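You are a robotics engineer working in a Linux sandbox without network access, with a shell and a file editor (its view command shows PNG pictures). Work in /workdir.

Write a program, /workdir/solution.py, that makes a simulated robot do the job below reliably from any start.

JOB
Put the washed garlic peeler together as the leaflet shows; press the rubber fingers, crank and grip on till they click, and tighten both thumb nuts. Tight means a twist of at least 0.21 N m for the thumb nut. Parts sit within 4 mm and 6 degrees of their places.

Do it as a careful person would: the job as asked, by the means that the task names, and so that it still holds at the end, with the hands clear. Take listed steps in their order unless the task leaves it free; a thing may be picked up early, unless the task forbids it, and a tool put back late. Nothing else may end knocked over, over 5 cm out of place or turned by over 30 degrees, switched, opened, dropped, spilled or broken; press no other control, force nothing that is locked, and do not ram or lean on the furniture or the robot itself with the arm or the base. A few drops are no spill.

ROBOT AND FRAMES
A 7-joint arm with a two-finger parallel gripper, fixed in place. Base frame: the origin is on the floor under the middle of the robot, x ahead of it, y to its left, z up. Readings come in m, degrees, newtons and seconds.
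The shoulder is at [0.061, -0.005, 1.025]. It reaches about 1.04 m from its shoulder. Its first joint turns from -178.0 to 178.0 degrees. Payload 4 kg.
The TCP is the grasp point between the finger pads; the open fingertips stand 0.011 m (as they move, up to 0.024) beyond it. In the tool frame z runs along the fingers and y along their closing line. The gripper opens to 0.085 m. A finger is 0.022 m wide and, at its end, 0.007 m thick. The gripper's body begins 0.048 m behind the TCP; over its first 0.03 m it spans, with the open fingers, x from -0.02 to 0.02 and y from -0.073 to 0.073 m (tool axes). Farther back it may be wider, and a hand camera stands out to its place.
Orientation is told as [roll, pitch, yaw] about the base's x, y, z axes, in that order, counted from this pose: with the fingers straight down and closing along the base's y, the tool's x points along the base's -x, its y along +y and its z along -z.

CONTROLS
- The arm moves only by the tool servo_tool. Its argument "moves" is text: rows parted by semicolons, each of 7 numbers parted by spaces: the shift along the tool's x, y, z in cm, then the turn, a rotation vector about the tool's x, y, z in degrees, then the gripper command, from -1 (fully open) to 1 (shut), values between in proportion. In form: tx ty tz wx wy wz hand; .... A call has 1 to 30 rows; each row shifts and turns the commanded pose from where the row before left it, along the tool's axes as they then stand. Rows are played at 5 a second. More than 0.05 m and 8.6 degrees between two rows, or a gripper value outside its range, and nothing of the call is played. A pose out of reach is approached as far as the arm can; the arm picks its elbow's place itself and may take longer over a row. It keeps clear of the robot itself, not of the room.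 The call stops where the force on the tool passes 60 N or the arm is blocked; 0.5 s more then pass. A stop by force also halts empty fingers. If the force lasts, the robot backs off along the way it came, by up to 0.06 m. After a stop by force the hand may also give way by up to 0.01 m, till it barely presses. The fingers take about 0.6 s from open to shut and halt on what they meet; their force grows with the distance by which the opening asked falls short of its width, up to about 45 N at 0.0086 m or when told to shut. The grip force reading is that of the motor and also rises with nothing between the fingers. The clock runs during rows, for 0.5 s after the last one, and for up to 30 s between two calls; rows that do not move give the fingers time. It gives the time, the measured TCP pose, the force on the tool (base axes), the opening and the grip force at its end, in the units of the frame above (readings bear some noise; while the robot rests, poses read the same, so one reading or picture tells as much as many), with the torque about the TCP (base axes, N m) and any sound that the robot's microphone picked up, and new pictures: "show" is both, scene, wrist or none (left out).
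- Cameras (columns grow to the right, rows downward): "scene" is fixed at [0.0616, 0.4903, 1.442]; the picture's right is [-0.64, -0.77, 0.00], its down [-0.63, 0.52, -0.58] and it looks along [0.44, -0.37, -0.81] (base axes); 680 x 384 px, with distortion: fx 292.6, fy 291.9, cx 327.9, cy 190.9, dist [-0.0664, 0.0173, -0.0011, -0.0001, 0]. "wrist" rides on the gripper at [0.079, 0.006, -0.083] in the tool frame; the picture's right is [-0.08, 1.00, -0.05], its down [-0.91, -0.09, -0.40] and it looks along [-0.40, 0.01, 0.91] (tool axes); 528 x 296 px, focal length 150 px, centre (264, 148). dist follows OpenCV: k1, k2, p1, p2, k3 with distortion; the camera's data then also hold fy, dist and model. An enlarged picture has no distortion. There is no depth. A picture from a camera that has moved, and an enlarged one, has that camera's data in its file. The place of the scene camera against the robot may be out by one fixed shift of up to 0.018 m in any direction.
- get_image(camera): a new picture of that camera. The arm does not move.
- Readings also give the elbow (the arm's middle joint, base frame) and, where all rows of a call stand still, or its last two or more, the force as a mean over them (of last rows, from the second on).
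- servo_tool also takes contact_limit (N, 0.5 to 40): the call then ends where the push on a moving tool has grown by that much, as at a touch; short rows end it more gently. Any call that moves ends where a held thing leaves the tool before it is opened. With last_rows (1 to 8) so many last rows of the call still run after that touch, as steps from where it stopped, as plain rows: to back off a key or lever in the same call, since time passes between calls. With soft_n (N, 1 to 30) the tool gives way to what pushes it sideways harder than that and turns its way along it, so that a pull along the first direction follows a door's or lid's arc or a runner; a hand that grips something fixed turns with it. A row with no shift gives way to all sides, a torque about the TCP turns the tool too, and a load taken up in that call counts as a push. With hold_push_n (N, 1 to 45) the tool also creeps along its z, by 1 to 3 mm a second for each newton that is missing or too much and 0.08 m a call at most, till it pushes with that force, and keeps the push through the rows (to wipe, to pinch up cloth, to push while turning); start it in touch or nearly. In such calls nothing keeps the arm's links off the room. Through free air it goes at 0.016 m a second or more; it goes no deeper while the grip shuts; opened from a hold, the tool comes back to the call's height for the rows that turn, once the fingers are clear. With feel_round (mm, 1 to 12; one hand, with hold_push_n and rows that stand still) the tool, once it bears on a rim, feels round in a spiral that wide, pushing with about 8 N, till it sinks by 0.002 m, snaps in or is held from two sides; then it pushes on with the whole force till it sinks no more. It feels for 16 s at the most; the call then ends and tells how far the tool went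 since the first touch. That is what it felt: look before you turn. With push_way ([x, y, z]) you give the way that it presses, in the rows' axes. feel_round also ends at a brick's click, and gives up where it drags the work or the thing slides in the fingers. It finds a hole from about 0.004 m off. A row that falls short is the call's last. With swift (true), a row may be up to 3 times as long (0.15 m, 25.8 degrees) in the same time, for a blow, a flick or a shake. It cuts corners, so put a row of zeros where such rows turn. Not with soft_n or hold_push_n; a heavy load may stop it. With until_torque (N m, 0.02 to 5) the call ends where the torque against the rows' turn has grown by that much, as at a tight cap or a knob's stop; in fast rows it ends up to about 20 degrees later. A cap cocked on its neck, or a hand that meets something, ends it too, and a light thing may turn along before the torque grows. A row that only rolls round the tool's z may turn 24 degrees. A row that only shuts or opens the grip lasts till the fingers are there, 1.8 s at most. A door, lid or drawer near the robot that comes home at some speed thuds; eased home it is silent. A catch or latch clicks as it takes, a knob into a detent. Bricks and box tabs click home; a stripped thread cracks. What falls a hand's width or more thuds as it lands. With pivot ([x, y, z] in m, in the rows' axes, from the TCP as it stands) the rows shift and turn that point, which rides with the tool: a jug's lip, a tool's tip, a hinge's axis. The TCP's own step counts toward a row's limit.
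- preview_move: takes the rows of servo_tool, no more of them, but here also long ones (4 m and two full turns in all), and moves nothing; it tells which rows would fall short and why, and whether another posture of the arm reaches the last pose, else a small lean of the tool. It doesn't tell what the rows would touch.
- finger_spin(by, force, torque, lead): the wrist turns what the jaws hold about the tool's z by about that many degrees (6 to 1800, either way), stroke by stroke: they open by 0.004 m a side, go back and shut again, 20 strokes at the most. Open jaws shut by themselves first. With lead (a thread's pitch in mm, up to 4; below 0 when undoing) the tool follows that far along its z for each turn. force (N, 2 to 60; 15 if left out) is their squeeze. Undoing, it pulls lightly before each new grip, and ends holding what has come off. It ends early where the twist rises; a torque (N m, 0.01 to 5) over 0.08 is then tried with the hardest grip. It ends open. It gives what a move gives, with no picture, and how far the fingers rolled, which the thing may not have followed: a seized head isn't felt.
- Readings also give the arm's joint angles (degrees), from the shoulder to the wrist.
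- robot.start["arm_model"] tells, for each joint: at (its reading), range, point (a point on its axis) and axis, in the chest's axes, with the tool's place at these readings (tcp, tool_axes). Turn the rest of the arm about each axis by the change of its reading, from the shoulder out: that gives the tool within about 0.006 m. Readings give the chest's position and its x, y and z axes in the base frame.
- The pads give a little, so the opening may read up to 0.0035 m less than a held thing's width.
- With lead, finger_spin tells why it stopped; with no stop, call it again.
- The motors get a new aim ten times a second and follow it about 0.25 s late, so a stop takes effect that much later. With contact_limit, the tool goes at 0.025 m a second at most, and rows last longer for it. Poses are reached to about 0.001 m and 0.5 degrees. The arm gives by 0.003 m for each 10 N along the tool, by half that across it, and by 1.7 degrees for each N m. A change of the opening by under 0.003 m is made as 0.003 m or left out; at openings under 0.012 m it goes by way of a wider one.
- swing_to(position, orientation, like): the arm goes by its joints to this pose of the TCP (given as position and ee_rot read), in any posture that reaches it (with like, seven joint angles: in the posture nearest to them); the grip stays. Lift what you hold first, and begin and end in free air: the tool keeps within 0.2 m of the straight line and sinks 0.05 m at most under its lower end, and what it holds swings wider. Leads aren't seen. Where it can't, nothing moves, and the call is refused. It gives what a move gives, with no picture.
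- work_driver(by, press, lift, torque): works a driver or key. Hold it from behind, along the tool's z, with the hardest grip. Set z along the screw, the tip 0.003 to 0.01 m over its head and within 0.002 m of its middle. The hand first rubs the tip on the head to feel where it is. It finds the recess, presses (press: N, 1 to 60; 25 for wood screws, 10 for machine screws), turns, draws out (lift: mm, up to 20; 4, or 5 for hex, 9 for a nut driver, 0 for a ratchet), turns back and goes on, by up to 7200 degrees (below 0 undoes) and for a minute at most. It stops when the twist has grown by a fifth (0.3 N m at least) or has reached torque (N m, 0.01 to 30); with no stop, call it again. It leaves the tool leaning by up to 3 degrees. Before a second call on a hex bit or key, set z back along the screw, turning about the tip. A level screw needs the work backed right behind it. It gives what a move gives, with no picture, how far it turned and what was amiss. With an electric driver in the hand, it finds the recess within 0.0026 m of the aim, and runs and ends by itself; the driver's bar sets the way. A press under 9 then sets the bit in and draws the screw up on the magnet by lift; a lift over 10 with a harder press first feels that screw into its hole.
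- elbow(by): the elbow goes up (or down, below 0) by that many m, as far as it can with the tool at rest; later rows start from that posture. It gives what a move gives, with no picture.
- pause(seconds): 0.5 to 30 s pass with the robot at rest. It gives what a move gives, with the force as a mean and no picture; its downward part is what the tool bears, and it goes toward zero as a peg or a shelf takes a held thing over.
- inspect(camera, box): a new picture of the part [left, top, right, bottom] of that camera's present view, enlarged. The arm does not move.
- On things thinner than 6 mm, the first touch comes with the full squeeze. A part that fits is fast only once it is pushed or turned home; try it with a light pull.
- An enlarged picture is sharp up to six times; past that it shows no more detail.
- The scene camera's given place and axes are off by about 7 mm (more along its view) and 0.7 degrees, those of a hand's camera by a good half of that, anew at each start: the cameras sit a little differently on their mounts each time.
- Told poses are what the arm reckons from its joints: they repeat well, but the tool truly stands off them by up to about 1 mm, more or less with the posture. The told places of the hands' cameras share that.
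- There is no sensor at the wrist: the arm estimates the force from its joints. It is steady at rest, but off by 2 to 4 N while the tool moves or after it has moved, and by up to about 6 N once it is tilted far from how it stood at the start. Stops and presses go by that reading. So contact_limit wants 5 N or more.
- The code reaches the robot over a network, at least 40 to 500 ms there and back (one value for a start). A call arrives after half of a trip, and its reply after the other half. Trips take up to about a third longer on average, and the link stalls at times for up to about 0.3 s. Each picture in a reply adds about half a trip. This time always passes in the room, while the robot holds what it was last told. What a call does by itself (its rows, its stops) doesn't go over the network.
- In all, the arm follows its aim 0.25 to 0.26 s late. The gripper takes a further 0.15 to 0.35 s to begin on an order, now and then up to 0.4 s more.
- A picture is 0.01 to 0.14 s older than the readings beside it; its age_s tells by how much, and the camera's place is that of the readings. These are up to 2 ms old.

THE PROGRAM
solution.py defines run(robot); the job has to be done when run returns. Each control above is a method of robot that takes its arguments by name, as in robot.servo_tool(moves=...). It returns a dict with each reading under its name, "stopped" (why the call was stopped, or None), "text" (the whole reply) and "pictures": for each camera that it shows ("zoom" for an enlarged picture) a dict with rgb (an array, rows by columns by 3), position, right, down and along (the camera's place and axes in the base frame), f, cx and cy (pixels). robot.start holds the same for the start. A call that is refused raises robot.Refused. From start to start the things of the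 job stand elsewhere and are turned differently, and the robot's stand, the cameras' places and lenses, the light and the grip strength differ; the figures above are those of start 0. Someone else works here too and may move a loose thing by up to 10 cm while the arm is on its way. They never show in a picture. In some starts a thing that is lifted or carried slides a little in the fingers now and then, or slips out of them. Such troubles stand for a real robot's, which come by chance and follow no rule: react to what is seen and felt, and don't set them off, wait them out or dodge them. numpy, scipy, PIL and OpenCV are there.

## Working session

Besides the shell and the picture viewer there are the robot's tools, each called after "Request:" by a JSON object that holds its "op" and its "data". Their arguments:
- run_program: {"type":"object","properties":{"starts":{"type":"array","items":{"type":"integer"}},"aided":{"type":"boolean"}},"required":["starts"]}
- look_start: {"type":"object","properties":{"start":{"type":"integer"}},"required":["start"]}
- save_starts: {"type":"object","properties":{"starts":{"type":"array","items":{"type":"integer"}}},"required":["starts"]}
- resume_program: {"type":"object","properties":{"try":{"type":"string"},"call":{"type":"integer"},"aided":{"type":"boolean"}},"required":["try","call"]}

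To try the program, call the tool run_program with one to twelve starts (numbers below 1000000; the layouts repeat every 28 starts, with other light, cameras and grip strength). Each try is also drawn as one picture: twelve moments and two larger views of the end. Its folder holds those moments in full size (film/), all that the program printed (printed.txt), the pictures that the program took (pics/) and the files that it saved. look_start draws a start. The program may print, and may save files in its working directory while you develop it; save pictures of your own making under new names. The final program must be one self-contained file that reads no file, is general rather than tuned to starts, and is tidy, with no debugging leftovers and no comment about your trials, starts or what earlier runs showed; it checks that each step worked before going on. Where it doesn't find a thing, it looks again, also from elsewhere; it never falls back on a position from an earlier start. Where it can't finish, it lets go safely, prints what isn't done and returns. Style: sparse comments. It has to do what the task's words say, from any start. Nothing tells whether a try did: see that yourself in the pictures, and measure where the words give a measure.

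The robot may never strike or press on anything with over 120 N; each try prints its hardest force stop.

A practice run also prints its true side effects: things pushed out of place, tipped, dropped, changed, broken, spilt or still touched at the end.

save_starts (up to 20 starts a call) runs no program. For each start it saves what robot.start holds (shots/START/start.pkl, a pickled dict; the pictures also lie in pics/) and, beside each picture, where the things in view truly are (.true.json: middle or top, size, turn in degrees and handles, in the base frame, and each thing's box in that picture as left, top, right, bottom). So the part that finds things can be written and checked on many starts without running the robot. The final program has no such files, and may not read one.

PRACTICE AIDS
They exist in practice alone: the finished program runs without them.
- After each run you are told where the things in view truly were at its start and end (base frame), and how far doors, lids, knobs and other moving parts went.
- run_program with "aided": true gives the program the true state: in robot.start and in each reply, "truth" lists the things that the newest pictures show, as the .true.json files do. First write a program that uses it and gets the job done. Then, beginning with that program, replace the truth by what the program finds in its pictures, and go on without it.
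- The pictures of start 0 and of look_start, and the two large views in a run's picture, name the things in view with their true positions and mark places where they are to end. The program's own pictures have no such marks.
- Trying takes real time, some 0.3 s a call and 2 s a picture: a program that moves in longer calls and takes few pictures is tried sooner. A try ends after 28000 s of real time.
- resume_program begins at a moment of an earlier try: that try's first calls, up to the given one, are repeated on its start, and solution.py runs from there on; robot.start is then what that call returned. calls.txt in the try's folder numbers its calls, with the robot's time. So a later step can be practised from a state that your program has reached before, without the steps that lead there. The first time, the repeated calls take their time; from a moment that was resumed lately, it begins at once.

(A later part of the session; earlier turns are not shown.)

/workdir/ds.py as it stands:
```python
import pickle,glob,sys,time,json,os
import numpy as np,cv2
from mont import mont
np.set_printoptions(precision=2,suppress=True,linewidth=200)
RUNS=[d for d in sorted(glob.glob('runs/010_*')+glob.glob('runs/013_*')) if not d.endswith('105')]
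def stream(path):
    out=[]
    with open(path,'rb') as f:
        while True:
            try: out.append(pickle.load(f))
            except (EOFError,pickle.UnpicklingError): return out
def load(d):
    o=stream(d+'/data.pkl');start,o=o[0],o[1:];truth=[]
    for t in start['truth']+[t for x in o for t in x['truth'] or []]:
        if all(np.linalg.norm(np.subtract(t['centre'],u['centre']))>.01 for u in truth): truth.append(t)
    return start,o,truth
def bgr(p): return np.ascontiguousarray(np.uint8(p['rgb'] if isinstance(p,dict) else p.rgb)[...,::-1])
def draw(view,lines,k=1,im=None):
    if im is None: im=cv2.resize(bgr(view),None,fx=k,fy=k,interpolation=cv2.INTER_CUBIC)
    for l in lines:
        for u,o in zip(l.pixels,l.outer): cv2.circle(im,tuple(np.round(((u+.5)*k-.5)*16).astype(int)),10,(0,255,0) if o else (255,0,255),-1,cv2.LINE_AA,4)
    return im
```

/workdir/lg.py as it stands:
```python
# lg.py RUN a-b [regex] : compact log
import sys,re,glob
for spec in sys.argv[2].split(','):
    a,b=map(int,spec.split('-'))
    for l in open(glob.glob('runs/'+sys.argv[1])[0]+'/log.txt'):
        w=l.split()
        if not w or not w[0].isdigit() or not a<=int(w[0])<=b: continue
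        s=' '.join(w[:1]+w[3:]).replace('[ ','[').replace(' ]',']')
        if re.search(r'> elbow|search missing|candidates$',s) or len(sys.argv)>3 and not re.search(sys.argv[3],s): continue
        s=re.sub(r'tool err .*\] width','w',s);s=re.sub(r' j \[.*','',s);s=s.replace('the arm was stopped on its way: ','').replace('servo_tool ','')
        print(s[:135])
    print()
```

Request:
{"op": "run_program", "data": {"starts": [189,190,191,192,193,194,195,196,197,198,199,200]}}

```text
start 189: the program ran to its end; ended at 1481 s after 789 calls; force stops 0; side effects: none; picture: runs/029_start189/film.png
truly, at the start (base frame, m): peeler base middle [0.553, 0.372, 0.798], turned -5.0 degrees; skin pan middle [0.368, 0.553, 0.751], turned 154.0 degrees; thrust collar middle [0.209, 0.506, 0.746], turned -41.0 degrees; rotor middle [0.912, 0.243, 0.793], turned 112.0 degrees; peeler drum middle [0.136, 0.431, 0.777], turned -104.0 degrees; peeler lid middle [0.598, 0.02, 0.752], turned -37.0 degrees; brass bush middle [0.266, 0.657, 0.748], turned -171.0 degrees; feed stopper middle [0.359, 0.396, 0.752], turned 47.0 degrees; rubber finger middle [0.723, 0.06, 0.748], turned 25.0 degrees; rubber finger middle [0.459, 0.172, 0.748], turned -4.0 degrees; rubber finger middle [0.65, 0.172, 0.748], turned -8.0 degrees; rubber finger middle [0.421, 0.217, 0.748], turned 0.0 degrees; rubber finger middle [0.184, 0.553, 0.748], turned -78.0 degrees; rubber finger middle [0.272, 0.593, 0.748], turned 163.0 degrees; thumb nut middle [0.057, 0.544, 0.747], turned -127.0 degrees; thumb nut middle [0.338, 0.73, 0.747], turned 66.0 degrees
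truly, at the end (base frame, m): peeler base middle [0.553, 0.372, 0.798], turned -5.0 degrees; skin pan middle [0.553, 0.372, 0.765], turned -176.0 degrees; rotor middle [0.553, 0.372, 0.831], turned 112.0 degrees; peeler drum middle [0.554, 0.372, 0.795], turned 166.0 degrees; peeler lid middle [0.553, 0.372, 0.845], turned 175.0 degrees; brass bush middle [0.553, 0.372, 0.842], turned 173.0 degrees; feed stopper middle [0.557, 0.413, 0.857], turned 46.0 degrees; thumb nut middle [0.637, 0.364, 0.846], turned -4.0 degrees; thumb nut middle [0.47, 0.379, 0.846], turned -58.0 degrees; crank middle [0.523, 0.376, 0.883], turned 173.0 degrees; crank grip middle [0.494, 0.379, 0.896], turned -53.0 degrees
The peeler is together and both nuts are tight.

start 190: the program ran to its end; ended at 1437 s after 765 calls; force stops 0; side effects: none; picture: runs/029_start190/film.png
truly, at the start (base frame, m): peeler base middle [0.468, 0.303, 0.795], turned -32.0 degrees; skin pan middle [0.353, 0.595, 0.751], turned -58.0 degrees; thrust collar middle [0.841, 0.233, 0.746], turned 82.0 degrees; rotor middle [0.833, 0.347, 0.791], turned 143.0 degrees; peeler drum middle [0.138, 0.525, 0.776], turned 49.0 degrees; peeler lid middle [0.559, 0.097, 0.752], turned -91.0 degrees; brass bush middle [0.633, 0.435, 0.749], turned 25.0 degrees; feed stopper middle [0.184, 0.42, 0.752], turned -26.0 degrees; rubber finger middle [0.666, 0.24, 0.748], turned -45.0 degrees; rubber finger middle [0.435, 0.157, 0.748], turned 100.0 degrees; rubber finger middle [0.229, 0.633, 0.748], turned 112.0 degrees; rubber finger middle [0.275, 0.416, 0.748], turned 40.0 degrees; rubber finger middle [0.231, 0.351, 0.748], turned -179.0 degrees; rubber finger middle [0.283,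 0.499, 0.748], turned 127.0 degrees; thumb nut middle [0.603, 0.509, 0.747], turned -20.0 degrees; thumb nut middle [0.545, 0.452, 0.747], turned 51.0 degrees
truly, at the end (base frame, m): peeler base middle [0.468, 0.302, 0.795], turned -32.0 degrees; skin pan middle [0.468, 0.303, 0.764], turned -57.0 degrees; rotor middle [0.468, 0.302, 0.827], turned 150.0 degrees; peeler drum middle [0.468, 0.304, 0.793], turned 4.0 degrees; peeler lid middle [0.468, 0.303, 0.84], turned -32.0 degrees; brass bush middle [0.469, 0.302, 0.837], turned 74.0 degrees; feed stopper middle [0.448, 0.271, 0.851], turned 64.0 degrees; thumb nut middle [0.535, 0.26, 0.841], turned -86.0 degrees; thumb nut middle [0.4, 0.344, 0.841], turned -60.0 degrees; crank middle [0.493, 0.287, 0.876], turned -30.0 degrees; crank grip middle [0.517, 0.273, 0.888], turned -39.0 degrees
Trying again: the grip isn't where it was seen
The peeler is together and both nuts are tight.

start 191: the program ran to its end; ended at 1331 s after 714 calls; force stops 0; side effects: none; picture: runs/029_start191/film.png
truly, at the start (base frame, m): peeler base middle [0.512, -0.047, 0.797], turned -84.0 degrees; skin pan middle [0.401, -0.391, 0.754], turned -135.0 degrees; thrust collar middle [0.359, -0.014, 0.749], turned 125.0 degrees; rotor middle [0.571, -0.28, 0.793], turned -39.0 degrees; peeler drum middle [0.359, 0.344, 0.778], turned 97.0 degrees; peeler lid middle [0.501, 0.175, 0.754], turned 159.0 degrees; brass bush middle [0.295, -0.055, 0.751], turned -47.0 degrees; feed stopper middle [0.606, -0.394, 0.754], turned 13.0 degrees; rubber finger middle [0.375, -0.118, 0.75], turned 60.0 degrees; rubber finger middle [0.386, 0.183, 0.75], turned -113.0 degrees; rubber finger middle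 [0.469, -0.195, 0.75], turned -154.0 degrees; rubber finger middle [0.535, 0.422, 0.75], turned 177.0 degrees; rubber finger middle [0.28, 0.093, 0.75], turned 163.0 degrees; rubber finger middle [0.647, 0.058, 0.75], turned 29.0 degrees; thumb nut middle [0.614, 0.348, 0.75], turned -171.0 degrees; thumb nut middle [0.63, 0.231, 0.75], turned -167.0 degrees
truly, at the end (base frame, m): peeler base middle [0.512, -0.047, 0.797], turned -83.0 degrees; skin pan middle [0.512, -0.047, 0.767], turned -75.0 degrees; rotor middle [0.511, -0.046, 0.828], turned -53.0 degrees; peeler drum middle [0.513, -0.046, 0.795], turned 22.0 degrees; peeler lid middle [0.512, -0.046, 0.841], turned 97.0 degrees; brass bush middle [0.511, -0.046, 0.838], turned -48.0 degrees; feed stopper middle [0.549, -0.042, 0.852], turned 13.0 degrees; rubber finger middle [0.498, -0.08, 0.798], turned 136.0 degrees; rubber finger middle [0.477, -0.051, 0.797], turned 163.0 degrees; thumb nut middle [0.52, -0.124, 0.842], turned 0.0 degrees; thumb nut middle [0.503, 0.031, 0.842], turned 37.0 degrees; crank middle [0.509, -0.017, 0.876], turned 95.0 degrees; crank grip middle [0.507, 0.01, 0.888], turned -165.0 degrees
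Trying again: the arm was stopped on its way: out of reach
The peeler is together and both nuts are tight.

start 192: the program ran to its end; ended at 1396 s after 713 calls; force stops 0; side effects: none; picture: runs/029_start192/film.png
truly, at the start (base frame, m): peeler base middle [0.426, -0.168, 0.797], turned -81.0 degrees; skin pan middle [0.275, -0.434, 0.753], turned -92.0 degrees; thrust collar middle [0.528, 0.011, 0.748], turned -66.0 degrees; rotor middle [0.354, 0.139, 0.793], turned 8.0 degrees; peeler drum middle [0.466, -0.381, 0.778], turned -87.0 degrees; peeler lid middle [0.576, 0.085, 0.754], turned -59.0 degrees; brass bush middle [0.558, -0.112, 0.751], turned 9.0 degrees; feed stopper middle [0.407, -0.519, 0.754], turned 54.0 degrees; rubber finger middle [0.558, 0.195, 0.75], turned -171.0 degrees; rubber finger middle [0.538, -0.279, 0.75], turned 173.0 degrees; rubber finger middle [0.315, -0.092, 0.75], turned 94.0 degrees; rubber finger middle [0.463, 0.134, 0.75], turned -50.0 degrees; rubber finger middle [0.608, -0.091, 0.75], turned -89.0 degrees; rubber finger middle [0.318, 0.017, 0.75], turned 18.0 degrees; thumb nut middle [0.413, 0.234, 0.749], turned -175.0 degrees; thumb nut middle [0.368, 0.027, 0.749], turned -127.0 degrees
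truly, at the end (base frame, m): peeler base middle [0.426, -0.168, 0.797], turned -81.0 degrees; skin pan middle [0.426, -0.169, 0.766], turned -32.0 degrees; rotor middle [0.426, -0.169, 0.829], turned 175.0 degrees; peeler drum middle [0.426, -0.17, 0.795], turned -57.0 degrees; peeler lid middle [0.426, -0.168, 0.841], turned -81.0 degrees; brass bush middle [0.426, -0.169, 0.839], turned 25.0 degrees; feed stopper middle [0.389, -0.174, 0.853], turned 159.0 degrees; thumb nut middle [0.438, -0.246, 0.842], turned -175.0 degrees; thumb nut middle [0.414, -0.09, 0.842], turned -115.0 degrees; crank middle [0.431, -0.197, 0.877], turned -81.0 degrees; crank grip middle [0.435, -0.224, 0.89], turned -51.0 degrees
Trying again: the arm was stopped on its way: stopped in row 25: the held thing left the tool; the commanded pose is now the measured one
The peeler is together and both nuts are tight.

start 193: the program ran to its end; ended at 1349 s after 769 calls; force stops 0; side effects: none; picture: runs/029_start193/film.png
truly, at the start (base frame, m): peeler base middle [0.499, -0.079, 0.798], turned -106.0 degrees; skin pan middle [0.582, 0.163, 0.754], turned -7.0 degrees; thrust collar middle [0.419, 0.277, 0.75], turned 156.0 degrees; rotor middle [0.379, 0.186, 0.794], turned 97.0 degrees; peeler drum middle [0.521, -0.287, 0.779], turned -121.0 degrees; peeler lid middle [0.434, -0.431, 0.755], turned 4.0 degrees; brass bush middle [0.369, -0.181, 0.752], turned 129.0 degrees; feed stopper middle [0.684, -0.272, 0.755], turned -88.0 degrees; rubber finger middle [0.361, -0.098, 0.751], turned -111.0 degrees; rubber finger middle [0.662, -0.147, 0.751], turned 172.0 degrees; rubber finger middle [0.346, -0.033, 0.751], turned 174.0 degrees;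 rubber finger middle [0.55, 0.28, 0.751], turned -156.0 degrees; rubber finger middle [0.406, 0.415, 0.751], turned -117.0 degrees; rubber finger middle [0.629, 0.0, 0.751], turned 95.0 degrees; thumb nut middle [0.414, 0.038, 0.751], turned -43.0 degrees; thumb nut middle [0.322, 0.032, 0.751], turned 160.0 degrees
truly, at the end (base frame, m): peeler base middle [0.499, -0.079, 0.798], turned -106.0 degrees; skin pan middle [0.499, -0.078, 0.768], turned -82.0 degrees; rotor middle [0.499, -0.079, 0.83], turned 99.0 degrees; peeler drum middle [0.521, -0.287, 0.779], turned -121.0 degrees; peeler lid middle [0.434, -0.431, 0.755], turned 4.0 degrees; brass bush middle [0.369, -0.181, 0.752], turned 129.0 degrees; feed stopper middle [0.684, -0.272, 0.755], turned -88.0 degrees; rubber finger middle [0.532, -0.092, 0.798], turned -172.0 degrees; rubber finger middle [0.494, -0.043, 0.798], turned 146.0 degrees; rubber finger middle [0.466, -0.066, 0.798], turned 25.0 degrees; rubber finger middle [0.471, -0.101, 0.798], turned 115.0 degrees; rubber finger middle [0.507, -0.103, 0.798], turned 126.0 degrees; rubber finger middle [0.527, -0.056, 0.798], turned -137.0 degrees; thumb nut middle [0.414, 0.038, 0.751], turned -43.0 degrees; thumb nut middle [0.322, 0.032, 0.751], turned 160.0 degrees; crank middle [0.669, -0.406, 0.753], turned 121.0 degrees
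Trying again: the collar isn't where it was seen
Trying again: the finger isn't seen in its place
Trying again: the finger isn't where it was seen
Trying again: the finger isn't seen in its place
Trying again: the finger doesn't go on
Trying again: the finger doesn't go on
Trying again: the finger doesn't go on
Trying again: the finger isn't seen in its place
Trying again: the finger isn't seen in its place
Stopped: the finger isn't seen in its place. Not done: finger, drum, lid, bush, stopper, nut, nut, crank, grip

start 194: the program ran to its end; ended at 1381 s after 731 calls; force stops 0; side effects: none; picture: runs/029_start194/film.png
truly, at the start (base frame, m): peeler base middle [0.581, 0.35, 0.795], turned -164.0 degrees; skin pan middle [0.539, 0.644, 0.749], turned -131.0 degrees; thrust collar middle [0.347, 0.359, 0.744], turned -173.0 degrees; rotor middle [0.322, 0.605, 0.791], turned -36.0 degrees; peeler drum middle [0.628, 0.146, 0.775], turned 118.0 degrees; peeler lid middle [0.397, 0.082, 0.75], turned -163.0 degrees; brass bush middle [0.436, 0.629, 0.746], turned -93.0 degrees; feed stopper middle [0.618, 0.544, 0.75], turned -7.0 degrees; rubber finger middle [0.408, 0.374, 0.746], turned 156.0 degrees; rubber finger middle [0.417, 0.451, 0.746], turned 65.0 degrees; rubber finger middle [0.395, 0.726, 0.746], turned -122.0 degrees; rubber finger middle [0.335, 0.406, 0.746], turned 41.0 degrees; rubber finger middle [0.273, 0.422, 0.746], turned 63.0 degrees; rubber finger middle [0.409, 0.578, 0.746], turned -95.0 degrees; thumb nut middle [0.622, -0.064, 0.745], turned -26.0 degrees; thumb nut middle [0.452, 0.521, 0.745], turned 95.0 degrees
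truly, at the end (base frame, m): peeler base middle [0.581, 0.35, 0.795], turned -164.0 degrees; skin pan middle [0.581, 0.35, 0.763], turned -56.0 degrees; rotor middle [0.581, 0.35, 0.828], turned -42.0 degrees; peeler drum middle [0.581, 0.351, 0.793], turned 28.0 degrees; peeler lid middle [0.581, 0.35, 0.842], turned -164.0 degrees; brass bush middle [0.581, 0.35, 0.838], turned -34.0 degrees; feed stopper middle [0.571, 0.389, 0.853], turned -52.0 degrees; thumb nut middle [0.501, 0.327, 0.843], turned -105.0 degrees; thumb nut middle [0.661, 0.373, 0.843], turned 21.0 degrees; crank middle [0.552, 0.342, 0.879], turned -165.0 degrees; crank grip middle [0.524, 0.335, 0.892], turned -119.0 degrees
Trying again: the lid isn't where it was seen
The peeler is together and both nuts are tight.

start 195: the program ran to its end; ended at 1368 s after 707 calls; force stops 0; side effects: none; picture: runs/029_start195/film.png
truly, at the start (base frame, m): peeler base middle [0.414, 0.378, 0.792], turned 32.0 degrees; skin pan middle [0.319, 0.517, 0.748], turned -58.0 degrees; thrust collar middle [0.391, 0.583, 0.743], turned 57.0 degrees; rotor middle [0.173, 0.428, 0.788], turned 142.0 degrees; peeler drum middle [0.626, 0.375, 0.773], turned -57.0 degrees; peeler lid middle [0.525, 0.191, 0.749], turned 172.0 degrees; brass bush middle [0.106, 0.569, 0.746], turned 28.0 degrees; feed stopper middle [0.714, 0.253, 0.749], turned 21.0 degrees; rubber finger middle [0.261, 0.253, 0.745], turned -118.0 degrees; rubber finger middle [0.323, 0.645, 0.745], turned -36.0 degrees; rubber finger middle [0.615, 0.091, 0.745], turned -21.0 degrees; rubber finger middle [0.253, 0.597, 0.745], turned 161.0 degrees; rubber finger middle [0.321, 0.259, 0.745], turned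 18.0 degrees; rubber finger middle [0.161, 0.539, 0.745], turned -41.0 degrees; thumb nut middle [0.312, 0.777, 0.744], turned 8.0 degrees; thumb nut middle [0.217, 0.706, 0.744], turned 72.0 degrees
truly, at the end (base frame, m): peeler base middle [0.415, 0.378, 0.792], turned 32.0 degrees; skin pan middle [0.415, 0.378, 0.761], turned -73.0 degrees; rotor middle [0.414, 0.378, 0.825], turned 136.0 degrees; peeler drum middle [0.416, 0.378, 0.79], turned 2.0 degrees; peeler lid middle [0.415, 0.378, 0.837], turned -149.0 degrees; brass bush middle [0.414, 0.378, 0.834], turned 102.0 degrees; feed stopper middle [0.395, 0.411, 0.849], turned 81.0 degrees; rubber finger middle [0.441, 0.353, 0.792], turned 121.0 degrees; rubber finger middle [0.406, 0.343, 0.791], turned -57.0 degrees; thumb nut middle [0.347, 0.336, 0.838], turned 24.0 degrees; thumb nut middle [0.483, 0.42, 0.838], turned 110.0 degrees; crank middle [0.39, 0.363, 0.874], turned -149.0 degrees; crank grip middle [0.366, 0.348, 0.886], turned 94.0 degrees
The peeler is together and both nuts are tight.

start 196: the program ran to its end; ended at 1835 s after 894 calls; force stops 0; side effects: none; picture: runs/029_start196/film.png
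truly, at the start (base frame, m): peeler base middle [0.507, 0.339, 0.793], turned -48.0 degrees; skin pan middle [0.455, 0.555, 0.748], turned -112.0 degrees; thrust collar middle [0.351, 0.449, 0.743], turned 113.0 degrees; rotor middle [0.311, 0.344, 0.789], turned -70.0 degrees; peeler drum middle [0.724, 0.243, 0.773], turned 131.0 degrees; peeler lid middle [0.63, 0.102, 0.749], turned 121.0 degrees; brass bush middle [0.686, 0.375, 0.745], turned -141.0 degrees; feed stopper middle [0.287, 0.621, 0.749], turned -111.0 degrees; rubber finger middle [0.787, -0.025, 0.744], turned 142.0 degrees; rubber finger middle [0.172, 0.44, 0.744], turned 137.0 degrees; rubber finger middle [0.175, 0.562, 0.744], turned -106.0 degrees; rubber finger middle [0.226, 0.483, 0.744], turned -146.0 degrees; rubber finger middle [0.312, 0.771, 0.744], turned 57.0 degrees; rubber finger middle [0.646, 0.425, 0.744], turned 24.0 degrees; thumb nut middle [0.339, 0.211, 0.744], turned -86.0 degrees; thumb nut middle [0.274, 0.706, 0.744], turned 137.0 degrees
truly, at the end (base frame, m): peeler base middle [0.507, 0.339, 0.793], turned -49.0 degrees; skin pan middle [0.507, 0.339, 0.761], turned -127.0 degrees; rotor middle [0.507, 0.339, 0.826], turned -73.0 degrees; peeler drum middle [0.507, 0.34, 0.791], turned 146.0 degrees; peeler lid middle [0.507, 0.34, 0.839], turned 131.0 degrees; brass bush middle [0.508, 0.339, 0.836], turned -25.0 degrees; feed stopper middle [0.537, 0.366, 0.851], turned -141.0 degrees; rubber finger middle [0.518, 0.304, 0.793], turned 99.0 degrees; rubber finger middle [0.482, 0.312, 0.793], turned -16.0 degrees; thumb nut middle [0.453, 0.4, 0.84], turned 56.0 degrees; thumb nut middle [0.561, 0.278, 0.84], turned -115.0 degrees; crank middle [0.489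, 0.361, 0.877], turned 130.0 degrees; crank grip middle [0.47, 0.383, 0.89], turned 58.0 degrees
Trying again: the arm was stopped on its way: stopped in row 21: the held thing left the tool; the commanded pose is now the measured one
Trying again: the arm was stopped on its way: stopped in row 11: the held thing left the tool; the commanded pose is now the measured one
Trying again: the arm was stopped on its way: stopped in row 4: the held thing left the tool; the commanded pose is now the measured one
Trying again: the grip isn't where it was seen
The peeler is together and both nuts are tight.

start 197: the program ran to its end; ended at 1685 s after 775 calls; force stops 0; side effects: none; picture: runs/029_start197/film.png
truly, at the start (base frame, m): peeler base middle [0.435, 0.362, 0.804], turned 135.0 degrees; skin pan middle [0.596, 0.106, 0.758], turned -135.0 degrees; thrust collar middle [0.521, 0.525, 0.753], turned 145.0 degrees; rotor middle [0.695, 0.311, 0.8], turned -180.0 degrees; peeler drum middle [0.194, 0.416, 0.784], turned -48.0 degrees; peeler lid middle [0.313, 0.595, 0.759], turned 3.0 degrees; brass bush middle [0.361, 0.472, 0.756], turned 94.0 degrees; feed stopper middle [0.873, 0.289, 0.759], turned -142.0 degrees; rubber finger middle [0.416, 0.212, 0.755], turned -163.0 degrees; rubber finger middle [0.364, 0.739, 0.755], turned -104.0 degrees; rubber finger middle [0.436, 0.516, 0.755], turned 21.0 degrees; rubber finger middle [0.149, 0.603, 0.755], turned -87.0 degrees; rubber finger middle [0.273, 0.284, 0.755], turned -153.0 degrees; rubber finger middle [0.461, 0.656, 0.755], turned 0.0 degrees; thumb nut middle [0.57, 0.386, 0.754], turned 55.0 degrees; thumb nut middle [0.146, 0.645, 0.754], turned -14.0 degrees
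truly, at the end (base frame, m): peeler base middle [0.435, 0.363, 0.804], turned 135.0 degrees; skin pan middle [0.435, 0.362, 0.772], turned -164.0 degrees; rotor middle [0.435, 0.362, 0.838], turned 180.0 degrees; peeler drum middle [0.436, 0.362, 0.802], turned 162.0 degrees; peeler lid middle [0.435, 0.363, 0.851], turned -45.0 degrees; brass bush middle [0.436, 0.362, 0.848], turned 81.0 degrees; feed stopper middle [0.408, 0.335, 0.863], turned -98.0 degrees; rubber finger middle [0.416, 0.33, 0.804], turned 0.0 degrees; thumb nut middle [0.376, 0.421, 0.852], turned -4.0 degrees; thumb nut middle [0.493, 0.304, 0.852], turned -154.0 degrees; crank middle [0.457, 0.341, 0.888], turned -44.0 degrees; crank grip middle [0.478, 0.321, 0.901], turned 164.0 degrees
The peeler is together and both nuts are tight.

start 198: the program ran to its end; ended at 1364 s after 734 calls; force stops 0; side effects: none; picture: runs/029_start198/film.png
truly, at the start (base frame, m): peeler base middle [0.436, 0.362, 0.796], turned -48.0 degrees; skin pan middle [0.31, 0.533, 0.749], turned 141.0 degrees; thrust collar middle [0.254, 0.692, 0.744], turned -139.0 degrees; rotor middle [0.226, 0.407, 0.791], turned -40.0 degrees; peeler drum middle [0.633, 0.29, 0.776], turned -40.0 degrees; peeler lid middle [0.541, 0.107, 0.75], turned 9.0 degrees; brass bush middle [0.516, 0.522, 0.747], turned 45.0 degrees; feed stopper middle [0.077, 0.62, 0.75], turned 173.0 degrees; rubber finger middle [0.347, 0.208, 0.746], turned -5.0 degrees; rubber finger middle [0.309, 0.318, 0.746], turned -69.0 degrees; rubber finger middle [0.165, 0.519, 0.746], turned -22.0 degrees; rubber finger middle [0.051, 0.524, 0.746], turned -96.0 degrees; rubber finger middle [0.497, 0.566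, 0.746], turned 26.0 degrees; rubber finger middle [0.865, 0.414, 0.746], turned -101.0 degrees; thumb nut middle [0.7, 0.153, 0.745], turned -38.0 degrees; thumb nut middle [0.232, 0.771, 0.745], turned -82.0 degrees
truly, at the end (base frame, m): peeler base middle [0.436, 0.362, 0.796], turned -48.0 degrees; skin pan middle [0.437, 0.361, 0.763], turned 126.0 degrees; rotor middle [0.436, 0.362, 0.829], turned -41.0 degrees; peeler drum middle [0.438, 0.36, 0.793], turned -39.0 degrees; peeler lid middle [0.437, 0.361, 0.842], turned 132.0 degrees; brass bush middle [0.437, 0.362, 0.839], turned 104.0 degrees; feed stopper middle [0.467, 0.388, 0.854], turned 143.0 degrees; thumb nut middle [0.38, 0.423, 0.843], turned 125.0 degrees; thumb nut middle [0.493, 0.3, 0.843], turned 115.0 degrees; crank middle [0.417, 0.384, 0.881], turned 132.0 degrees; crank grip middle [0.397, 0.405, 0.894], turned -72.0 degrees
The peeler is together and both nuts are tight.

start 199: the program ran to its end; ended at 1273 s after 702 calls; force stops 0; side effects: none; picture: runs/029_start199/film.png
truly, at the start (base frame, m): peeler base middle [0.518, 0.358, 0.788], turned -30.0 degrees; skin pan middle [0.365, 0.515, 0.744], turned -63.0 degrees; thrust collar middle [0.108, 0.403, 0.74], turned -98.0 degrees; rotor middle [0.726, 0.182, 0.784], turned -53.0 degrees; peeler drum middle [0.326, 0.35, 0.769], turned 77.0 degrees; peeler lid middle [0.621, -0.026, 0.745], turned 125.0 degrees; brass bush middle [0.589, 0.43, 0.742], turned -51.0 degrees; feed stopper middle [0.535, 0.173, 0.745], turned 50.0 degrees; rubber finger middle [0.337, 0.155, 0.741], turned 150.0 degrees; rubber finger middle [0.162, 0.453, 0.741], turned 143.0 degrees; rubber finger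 middle [0.373, 0.141, 0.741], turned 159.0 degrees; rubber finger middle [0.252, 0.519, 0.741], turned -156.0 degrees; rubber finger middle [0.469, 0.166, 0.741], turned -105.0 degrees; rubber finger middle [0.424, 0.199, 0.741], turned 145.0 degrees; thumb nut middle [0.367, 0.266, 0.74], turned 61.0 degrees; thumb nut middle [0.382, 0.725, 0.74], turned 155.0 degrees
truly, at the end (base frame, m): peeler base middle [0.518, 0.358, 0.788], turned -30.0 degrees; skin pan middle [0.519, 0.358, 0.757], turned -78.0 degrees; rotor middle [0.517, 0.358, 0.82], turned -55.0 degrees; peeler drum middle [0.52, 0.359, 0.786], turned 2.0 degrees; peeler lid middle [0.518, 0.358, 0.832], turned 150.0 degrees; brass bush middle [0.518, 0.359, 0.829], turned -41.0 degrees; feed stopper middle [0.538, 0.391, 0.843], turned 50.0 degrees; thumb nut middle [0.451, 0.398, 0.833], turned -38.0 degrees; thumb nut middle [0.586, 0.318, 0.833], turned 92.0 degrees; crank middle [0.493, 0.374, 0.868], turned 147.0 degrees; crank grip middle [0.47, 0.389, 0.88], turned -80.0 degrees
Trying again: the grip isn't where it was seen
The peeler is together and both nuts are tight.

start 200: the program ran to its end; ended at 1536 s after 742 calls; force stops 0; side effects: none; picture: runs/029_start200/film.png
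truly, at the start (base frame, m): peeler base middle [0.535, -0.072, 0.79], turned -173.0 degrees; skin pan middle [0.38, -0.556, 0.745], turned 109.0 degrees; thrust collar middle [0.438, 0.235, 0.74], turned 93.0 degrees; rotor middle [0.419, 0.086, 0.786], turned 20.0 degrees; peeler drum middle [0.329, -0.164, 0.77], turned 18.0 degrees; peeler lid middle [0.77, 0.149, 0.746], turned -108.0 degrees; brass bush middle [0.318, 0.111, 0.743], turned -114.0 degrees; feed stopper middle [0.553, 0.094, 0.746], turned 36.0 degrees; rubber finger middle [0.619, -0.182, 0.742], turned 169.0 degrees; rubber finger middle [0.369, -0.072, 0.742], turned 159.0 degrees; rubber finger middle [0.439, -0.336, 0.742], turned -51.0 degrees; rubber finger middle [0.333, -0.007, 0.742], turned -13.0 degrees; rubber finger middle [0.29, -0.052, 0.742], turned -16.0 degrees; thumb nut middle [0.663, 0.049, 0.741], turned -46.0 degrees; thumb nut middle [0.292, 0.069, 0.741], turned 161.0 degrees; crank middle [0.327, -0.417, 0.744], turned 10.0 degrees
truly, at the end (base frame, m): peeler base middle [0.535, -0.072, 0.79], turned -173.0 degrees; skin pan middle [0.535, -0.072, 0.758], turned 78.0 degrees; rotor middle [0.535, -0.072, 0.822], turned 14.0 degrees; peeler drum middle [0.536, -0.071, 0.788], turned -87.0 degrees; peeler lid middle [0.536, -0.071, 0.835], turned -173.0 degrees; feed stopper middle [0.531, -0.033, 0.847], turned -55.0 degrees; thumb nut middle [0.615, -0.062, 0.836], turned -55.0 degrees; thumb nut middle [0.455, -0.082, 0.836], turned 148.0 degrees; crank middle [0.507, -0.076, 0.872], turned -172.0 degrees; crank grip middle [0.48, -0.08, 0.885], turned -166.0 degrees
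Trying again: the finger isn't where it was seen
The peeler is together and both nuts are tight.
```

```bash
cd /workdir && python lg.py 029_start193 0-800 'TROUBLE|mount|scrutin|measure|press|snap|sight|search|feel' | head -150
```

```text
43 sight base moved [-0.1 -0.4] score 0.90
51 mount pan cpu 11 ======
56 TROUBLE the collar isn't where it was seen
67 scrutinise True collar[468 342 750] tilt0 s0.85
79 sight base moved [0.2 0.3] score 0.88
87 mount collar cpu 17 ======
98 sight base moved [0.2 0.2] score 0.91
106 mount rotor cpu 18 ======
129 scrutinise True finger[472 101 751] tilt90 s0.93
155 sight rotor moved [-1.1 -11.9] score 0.88
165 > {} z814.4 F [-2.6, 2.1, 20.0] w14.3 heard: snap
166 press way [-1.5 1. -12.] now [-0.4 0.7 -1.8] [-0.1 0. -0.1] F [-0.5 2.8 1.4]
168 mount finger cpu 27 ======
192 scrutinise True finger[563 87 751] tilt90 s0.93
218 sight rotor moved [-2.2 1.3] score 0.89
228 > {} z814.1 F [-1.1, 0.0, 20.5] w15.0 heard: snap
229 press way [-1.8 0.3 -12.] now [-0.1 -0.4 -1.6] [0.1 -0.3 0.] F [1. 0.6 1.]
231 mount finger cpu 36 ======
260 sight rotor moved [0.8 -0.5] score 0.92
270 > {} z814.2 F [0.3, 1.3, 21.0] w14.3 heard: snap
271 press way [-2.3 -0.3 -12.] now [1.5 0.3 -1.4] [0.1 -0.1 -0.2] F [1.3 -2.5 1.4]
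273 mount finger cpu 39 ======
301 sight rotor moved [0.6 0.9] score 0.89
311 > {} z814.4 F [-3.3, 2.7, 23.9] w15.0 heard: snap
312 press way [-1.5 0.3 -12.] now [0.4 0. -1.2] [0. 0.2 0.] F [0.3 1.4 2.8]
314 mount finger cpu 43 ======
341 sight rotor moved [0.2 -0.2] score 0.92
350 > {} z814.4 F [-1.3, -0.7, 17.8] w15.0 heard: snap
351 press way [-0.6 0.4 -9.] now [0.8 -0.3 -1.4] [-0.3 0.1 -0.2] F [1.8 -1.9 1.4]
353 mount finger cpu 46 ======
383 sight rotor moved [1.6 0.8] score 0.88
391 > {'hold_push_n': 8, 'feel_round': 4} z826.2 F [3.2, -3.1, 6.3] w12.9 the tool went since the first touch: [0.0003, -0.0001, -0.000
393 > {'hold_push_n': 8, 'feel_round': 6} z819.1 F [2.5, -0.5, 1.6] w15.0 the tool went since the first touch: [-0.0012, 0.0089, -0.007
402 press way [-3.8 1.4 -18.] now [0.6 0.2 -0.8] [0. 0. 0.] F [-0.1 0.7 3.]
408 TROUBLE the finger isn't seen in its place
419 scrutinise False finger[534 -173 753] tilt92 s0.29
419 TROUBLE the finger isn't where it was seen
430 scrutinise True finger[512 -101 801] tilt0 s0.93
459 scrutinise True finger[535 87 762] tilt1 s0.97
470 sight rotor moved [0. 0.6] score 0.93
477 > {'hold_push_n': 8, 'feel_round': 4} z828.2 F [0.8, 2.7, 8.4] w12.2 the tool went since the first touch: [-0.0004, 0.0013, -0.0001
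479 > {'hold_push_n': 8, 'feel_round': 6} z828.1 F [1.1, -5.4, 7.7] w12.2 the tool went since the first touch: [-0.0038, 0.0047, 0.0001
491 press way [-5.6 -0.2 -24.] now [0.9 0.7 -6.3] [-0.1 0.3 -0.1] F [1.1 0.4 0.4]
497 TROUBLE the finger isn't seen in its place
510 scrutinise True finger[509 -102 797] tilt179 s0.92
536 scrutinise True finger[536 89 762] tilt1 s0.97
547 sight rotor moved [0.2 -0.2] score 0.92
555 > {'hold_push_n': 8, 'feel_round': 4} z827.9 F [0.8, 4.5, 8.9] w12.2 the tool went since the first touch: [-0.0001, 0.0014, -0.0004
557 > {'hold_push_n': 8, 'feel_round': 6} z828.0 F [-0.7, 0.2, 9.2] w12.2 the tool went since the first touch: [0.0032, 0.0068, 0.0003]
559 TROUBLE the finger doesn't go on
562 sight rotor moved [2.2 0.6] score 0.94
569 > {'hold_push_n': 8, 'feel_round': 4} z827.6 F [0.2, 3.3, 7.5] w12.2 the tool went since the first touch: [0.0003, 0.0016, -0.0001]
571 > {'hold_push_n': 8, 'feel_round': 6} z827.6 F [1.6, -5.9, 9.8] w12.2 the tool went since the first touch: [-0.0057, 0.0033, -0.000
573 TROUBLE the finger doesn't go on
590 scrutinise True finger[531 88 761] tilt1 s0.97
601 sight rotor moved [-2.6 -0.6] score 0.89
608 > {'hold_push_n': 8, 'feel_round': 4} z827.0 F [1.0, -0.7, 7.6] w12.9 the tool went since the first touch: [0.0004, -0.0007, -0.000
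610 > {'hold_push_n': 8, 'feel_round': 6} z827.6 F [0.1, -6.3, 7.2] w12.9 the tool went since the first touch: [0.0002, 0.0057, 0.0003]
612 TROUBLE the finger doesn't go on
615 sight rotor moved [0.3 0.1] score 0.89
623 > {'hold_push_n': 8, 'feel_round': 4} z827.0 F [0.1, 0.1, 7.2] w12.9 the tool went since the first touch: [0.0005, -0.0007, -0.0001
625 > {'hold_push_n': 8, 'feel_round': 6} z819.8 F [1.0, 0.6, 0.5] w15.0 the tool went since the first touch: [-0.0037, 0.0085, -0.0071
635 press way [-4.4 1.5 -21.] now [-0.1 -0.2 -1.9] [0. 0. 0.] F [0.2 2.9 0.3]
641 TROUBLE the finger isn't seen in its place
654 scrutinise True finger[507 -103 797] tilt180 s0.90
680 scrutinise True finger[527 86 761] tilt1 s0.97
691 sight rotor moved [1.7 -0.1] score 0.94
699 > {'hold_push_n': 8, 'feel_round': 4} z827.6 F [0.9, -2.7, 7.4] w12.2 the tool went since the first touch: [-0.0002, -0.0014, -0.00
701 > {'hold_push_n': 8, 'feel_round': 6} z822.5 F [2.3, 1.0, -0.2] w13.9 the tool went since the first touch: [-0.0031, -0.009, -0.005
711 press way [-3.9 0.5 -21.] now [1.2 -1.2 -6.1] [-0.2 0.1 -0.1] F [3.2 -0.5 7.6]
717 TROUBLE the finger isn't seen in its place
730 scrutinise True finger[507 -126 800] tilt0 s0.92
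742 sight rotor moved [-0.4 0.1] score 0.90
749 > {'hold_push_n': 8, 'feel_round': 4} z820.4 F [0.4, 1.1, 0.5] w14.3 the tool went since the first touch: [0.0, 0.0088, -0.007] | s
761 press way [-6. 1.3 -27.] now [1.5 0.3 -7.4] [-0.1 0. 0.] F [1.4 -0.2 0.6]
767 TROUBLE the finger isn't seen in its place
768 TROUBLE the finger isn't seen in its place
```

View /workdir/runs/029_start193/film.png

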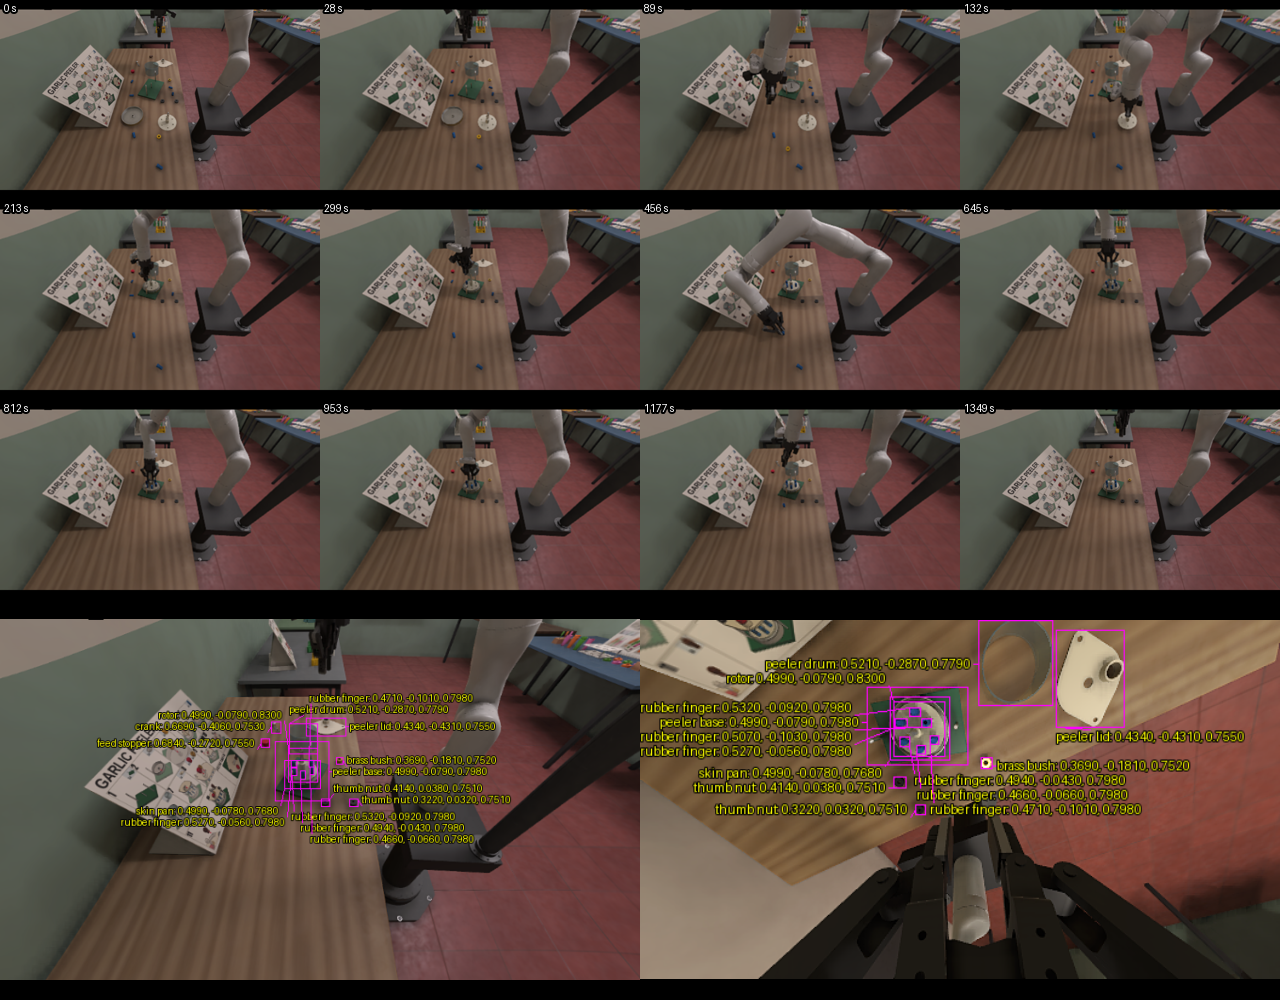

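```bash
cd /workdir && cat sp2.py; python lg.py 029_start193 353-512
```

```text
from ds import *
ims=[]
for a in sys.argv[4:]:
    r,ns=a.split(':');rec=[c for c in stream(glob.glob('runs/%s_start%s'%(sys.argv[1],r))[0]+'/rec.pkl') if isinstance(c,dict) or not isinstance(c[2],str)]
    for n in map(int,ns.split(',')):
        n=max(m for m,c in enumerate(rec[:n+1]) if m and c[2]['pictures'])
        im=np.ascontiguousarray(cv2.imdecode(list(rec[n][2]['pictures'].values())[0]['rgb'],1)[...,::-1]);cv2.putText(im,r+':%d'%n,(4,30),0,1,(0,255,255),2);ims.append(im)
mont(ims,int(sys.argv[2]),float(sys.argv[3]),label=False)
353 mount finger cpu 46 ======
355 grasp cost 2.5 att [43. 14. 0. -72.] w15 r0.54
359 examine finger[410 412 751] tilt90 s0.88
363 check_hold finger change [0.5 -0. 0.2] [-0. 0.8 -0.] score 0.43 w 12.9
364 fetch finger w 12.9/15.0
368 check_hold finger* change [0. 0. 0.] [0. 0. 0.] score 1.05 w 12.9
370 > {'contact_limit': 6} z781.8 F [2.0, 0.8, 0.2] w12.9 stopped in row 5: touch
372 set_down finger[427 327 758] tilt0 s0.00 att [42. -15. 0. 70.]
372 grasp cost 4.8 att [0. -0. 0. 33.] w15 r0.49
375 examine finger[427 327 761] tilt0 s0.97
379 check_hold finger change [-0.6 -0.1 0.1] [0. -1.5 0.] score 0.73 w 12.9
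380 fetch finger w 12.9/15.0
383 sight rotor moved [1.6 0.8] score 0.88
386 check_hold finger* change [0. 0. 0.] [0. 0. 0.] score 1.17 w 12.9
388 > {'contact_limit': 8} z826.6 F [0.8, -0.2, 1.2] w12.9 stopped in row 5: touch
389 > {'contact_limit': 8} z826.7 F [1.0, -0.4, 0.9] w12.9 stopped in row 5: touch
389 lower err [0.1 0.4 11.] [0.2 -0.1 0.] F [1. -0.4 0.9]
390 check_hold finger* change [0. 0. 0.] [0. 0. 0.] score 1.20 w 12.9
391 > {'hold_push_n': 8, 'feel_round': 4} z826.2 F [3.2, -3.1, 6.3] w12.9 the tool went since the first touch: [0.0003, -0.0001, -0.000
392 > {'contact_limit': 8} z826.3 F [0.4, 0.3, 2.4] w12.9 stopped in row 4: touch
392 lower err [0.2 0.8 10.6] [-0.3 -0.2 0.1] F [0.4 0.3 2.4]
393 > {'hold_push_n': 8, 'feel_round': 6} z819.1 F [2.5, -0.5, 1.6] w15.0 the tool went since the first touch: [-0.0012, 0.0089, -0.007
394 lower err [0.5 0.6 3.2] [-0.1 0.1 0.1] F [-0.2 0.5 7.1]
402 press way [-3.8 1.4 -18.] now [0.6 0.2 -0.8] [0. 0. 0.] F [-0.1 0.7 3.]
408 TROUBLE the finger isn't seen in its place
411 candidates finger[532 -176 758] tilt0 s0.42, finger[524 -177 751] tilt90 s0.37, finger[532 -175 758] tilt180 s0.35
419 scrutinise False finger[534 -173 753] tilt92 s0.29
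419 TROUBLE the finger isn't where it was seen
424 candidates finger[524 -176 751] tilt90 s0.65, finger[427 -148 751] tilt90 s0.43, finger[507 -171 751] tilt90 s0.42
424 candidates finger[418 32 771] tilt0 s0.23, finger[417 32 771] tilt180 s0.22, finger[455 -21 771] tilt180 s0.21
424 candidates finger[477 -106 797] tilt0 s0.92, finger[522 -51 797] tilt0 s0.92, finger[464 -73 797] tilt0 s0.90
430 scrutinise True finger[512 -101 801] tilt0 s0.93
435 examine finger[511 -103 799] tilt180 s0.92
438 examine finger[511 -103 798] tilt180 s0.91
442 check_hold finger change [-0.2 -0.1 0.2] [-0.1 -0.3 0.] score 0.56 w 14.3
443 fetch finger w 14.3/15.0
446 > {'contact_limit': 8} z774.5 F [0.3, 0.5, -0.9] w14.3 stopped in row 10: touch
447 > {'contact_limit': 8} z774.5 F [0.9, 0.8, 0.1] w14.3 stopped in row 4: touch
447 lower err [-0.4 -0.4 15.4] [0.1 -0.1 0.] F [0.9 0.8 0.1]
449 lay_aside at [531.9 87.4 743.8]
453 candidates finger[535 87 758] tilt180 s0.96, finger[535 87 758] tilt0 s0.93, finger[524 -177 751] tilt90 s0.60
453 candidates finger[573 -18 764] tilt90 s0.29, finger[532 -161 764] tilt90 s0.28, finger[464 13 764] tilt90 s0.22
453 candidates finger[454 -88 767] tilt90 s0.44
453 candidates finger[522 -51 797] tilt0 s0.95, finger[487 -45 797] tilt0 s0.87, finger[534 -84 797] tilt0 s0.84
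459 scrutinise True finger[535 87 762] tilt1 s0.97
461 grasp cost 4.8 att [0. 0. 0. 5.] w15 r0.48
463 examine finger[535 88 762] tilt0 s0.96
467 check_hold finger change [-0.1 -0.1 0.3] [-0. -2.8 -0.] score 0.81 w 12.2
468 fetch finger w 12.2/15.0
470 sight rotor moved [0. 0.6] score 0.93
473 check_hold finger* change [0. 0. 0.] [0. 0. 0.] score 0.95 w 12.2
475 > {'contact_limit': 8} z828.6 F [0.3, -0.2, 1.4] w12.2 stopped in row 5: touch
475 lower err [1.4 -0.4 12.8] [-0.1 0.3 0.1] F [0.3 -0.2 1.4]
476 check_hold finger* change [0. 0. 0.] [0. 0. 0.] score 0.95 w 12.2
477 > {'hold_push_n': 8, 'feel_round': 4} z828.2 F [0.8, 2.7, 8.4] w12.2 the tool went since the first touch: [-0.0004, 0.0013, -0.0001
478 > {'contact_limit': 8} z828.4 F [0.9, -0.1, 2.7] w12.2 stopped in row 4: touch
478 lower err [-0.8 -0.2 12.6] [0.3 -0.1 -0.2] F [0.9 -0.1 2.7]
479 > {'hold_push_n': 8, 'feel_round': 6} z828.1 F [1.1, -5.4, 7.7] w12.2 the tool went since the first touch: [-0.0038, 0.0047, 0.0001
480 > {'contact_limit': 8} z821.1 F [1.1, 0.3, 0.5] w14.3 stopped in row 5: touch
481 > {'contact_limit': 8} z820.8 F [0.5, 1.6, 1.3] w14.3 stopped in row 5: touch
481 lower err [-0.2 3.9 5.] [0.6 0.2 0.3] F [0.5 1.6 1.3]
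491 press way [-5.6 -0.2 -24.] now [0.9 0.7 -6.3] [-0.1 0.3 -0.1] F [1.1 0.4 0.4]
497 TROUBLE the finger isn't seen in its place
500 candidates finger[536 -171 751] tilt90 s0.25, finger[500 -170 751] tilt90 s0.24, finger[728 35 751] tilt90 s0.23
504 candidates finger[525 -175 751] tilt90 s0.68, finger[465 13 751] tilt90 s0.55, finger[427 -148 751] tilt90 s0.43
504 candidates finger[522 -173 764] tilt90 s0.27, finger[416 32 771] tilt0 s0.26, finger[416 32 771] tilt180 s0.22
504 candidates finger[465 -69 797] tilt0 s0.94, finger[490 -44 797] tilt0 s0.94, finger[533 -88 797] tilt0 s0.92
510 scrutinise True finger[509 -102 797] tilt179 s0.92
```

```bash
cd /workdir && python sp2.py 029 4 0.5 193:359,363,368,375,379,386,435,463
```

```text
(no output)
```

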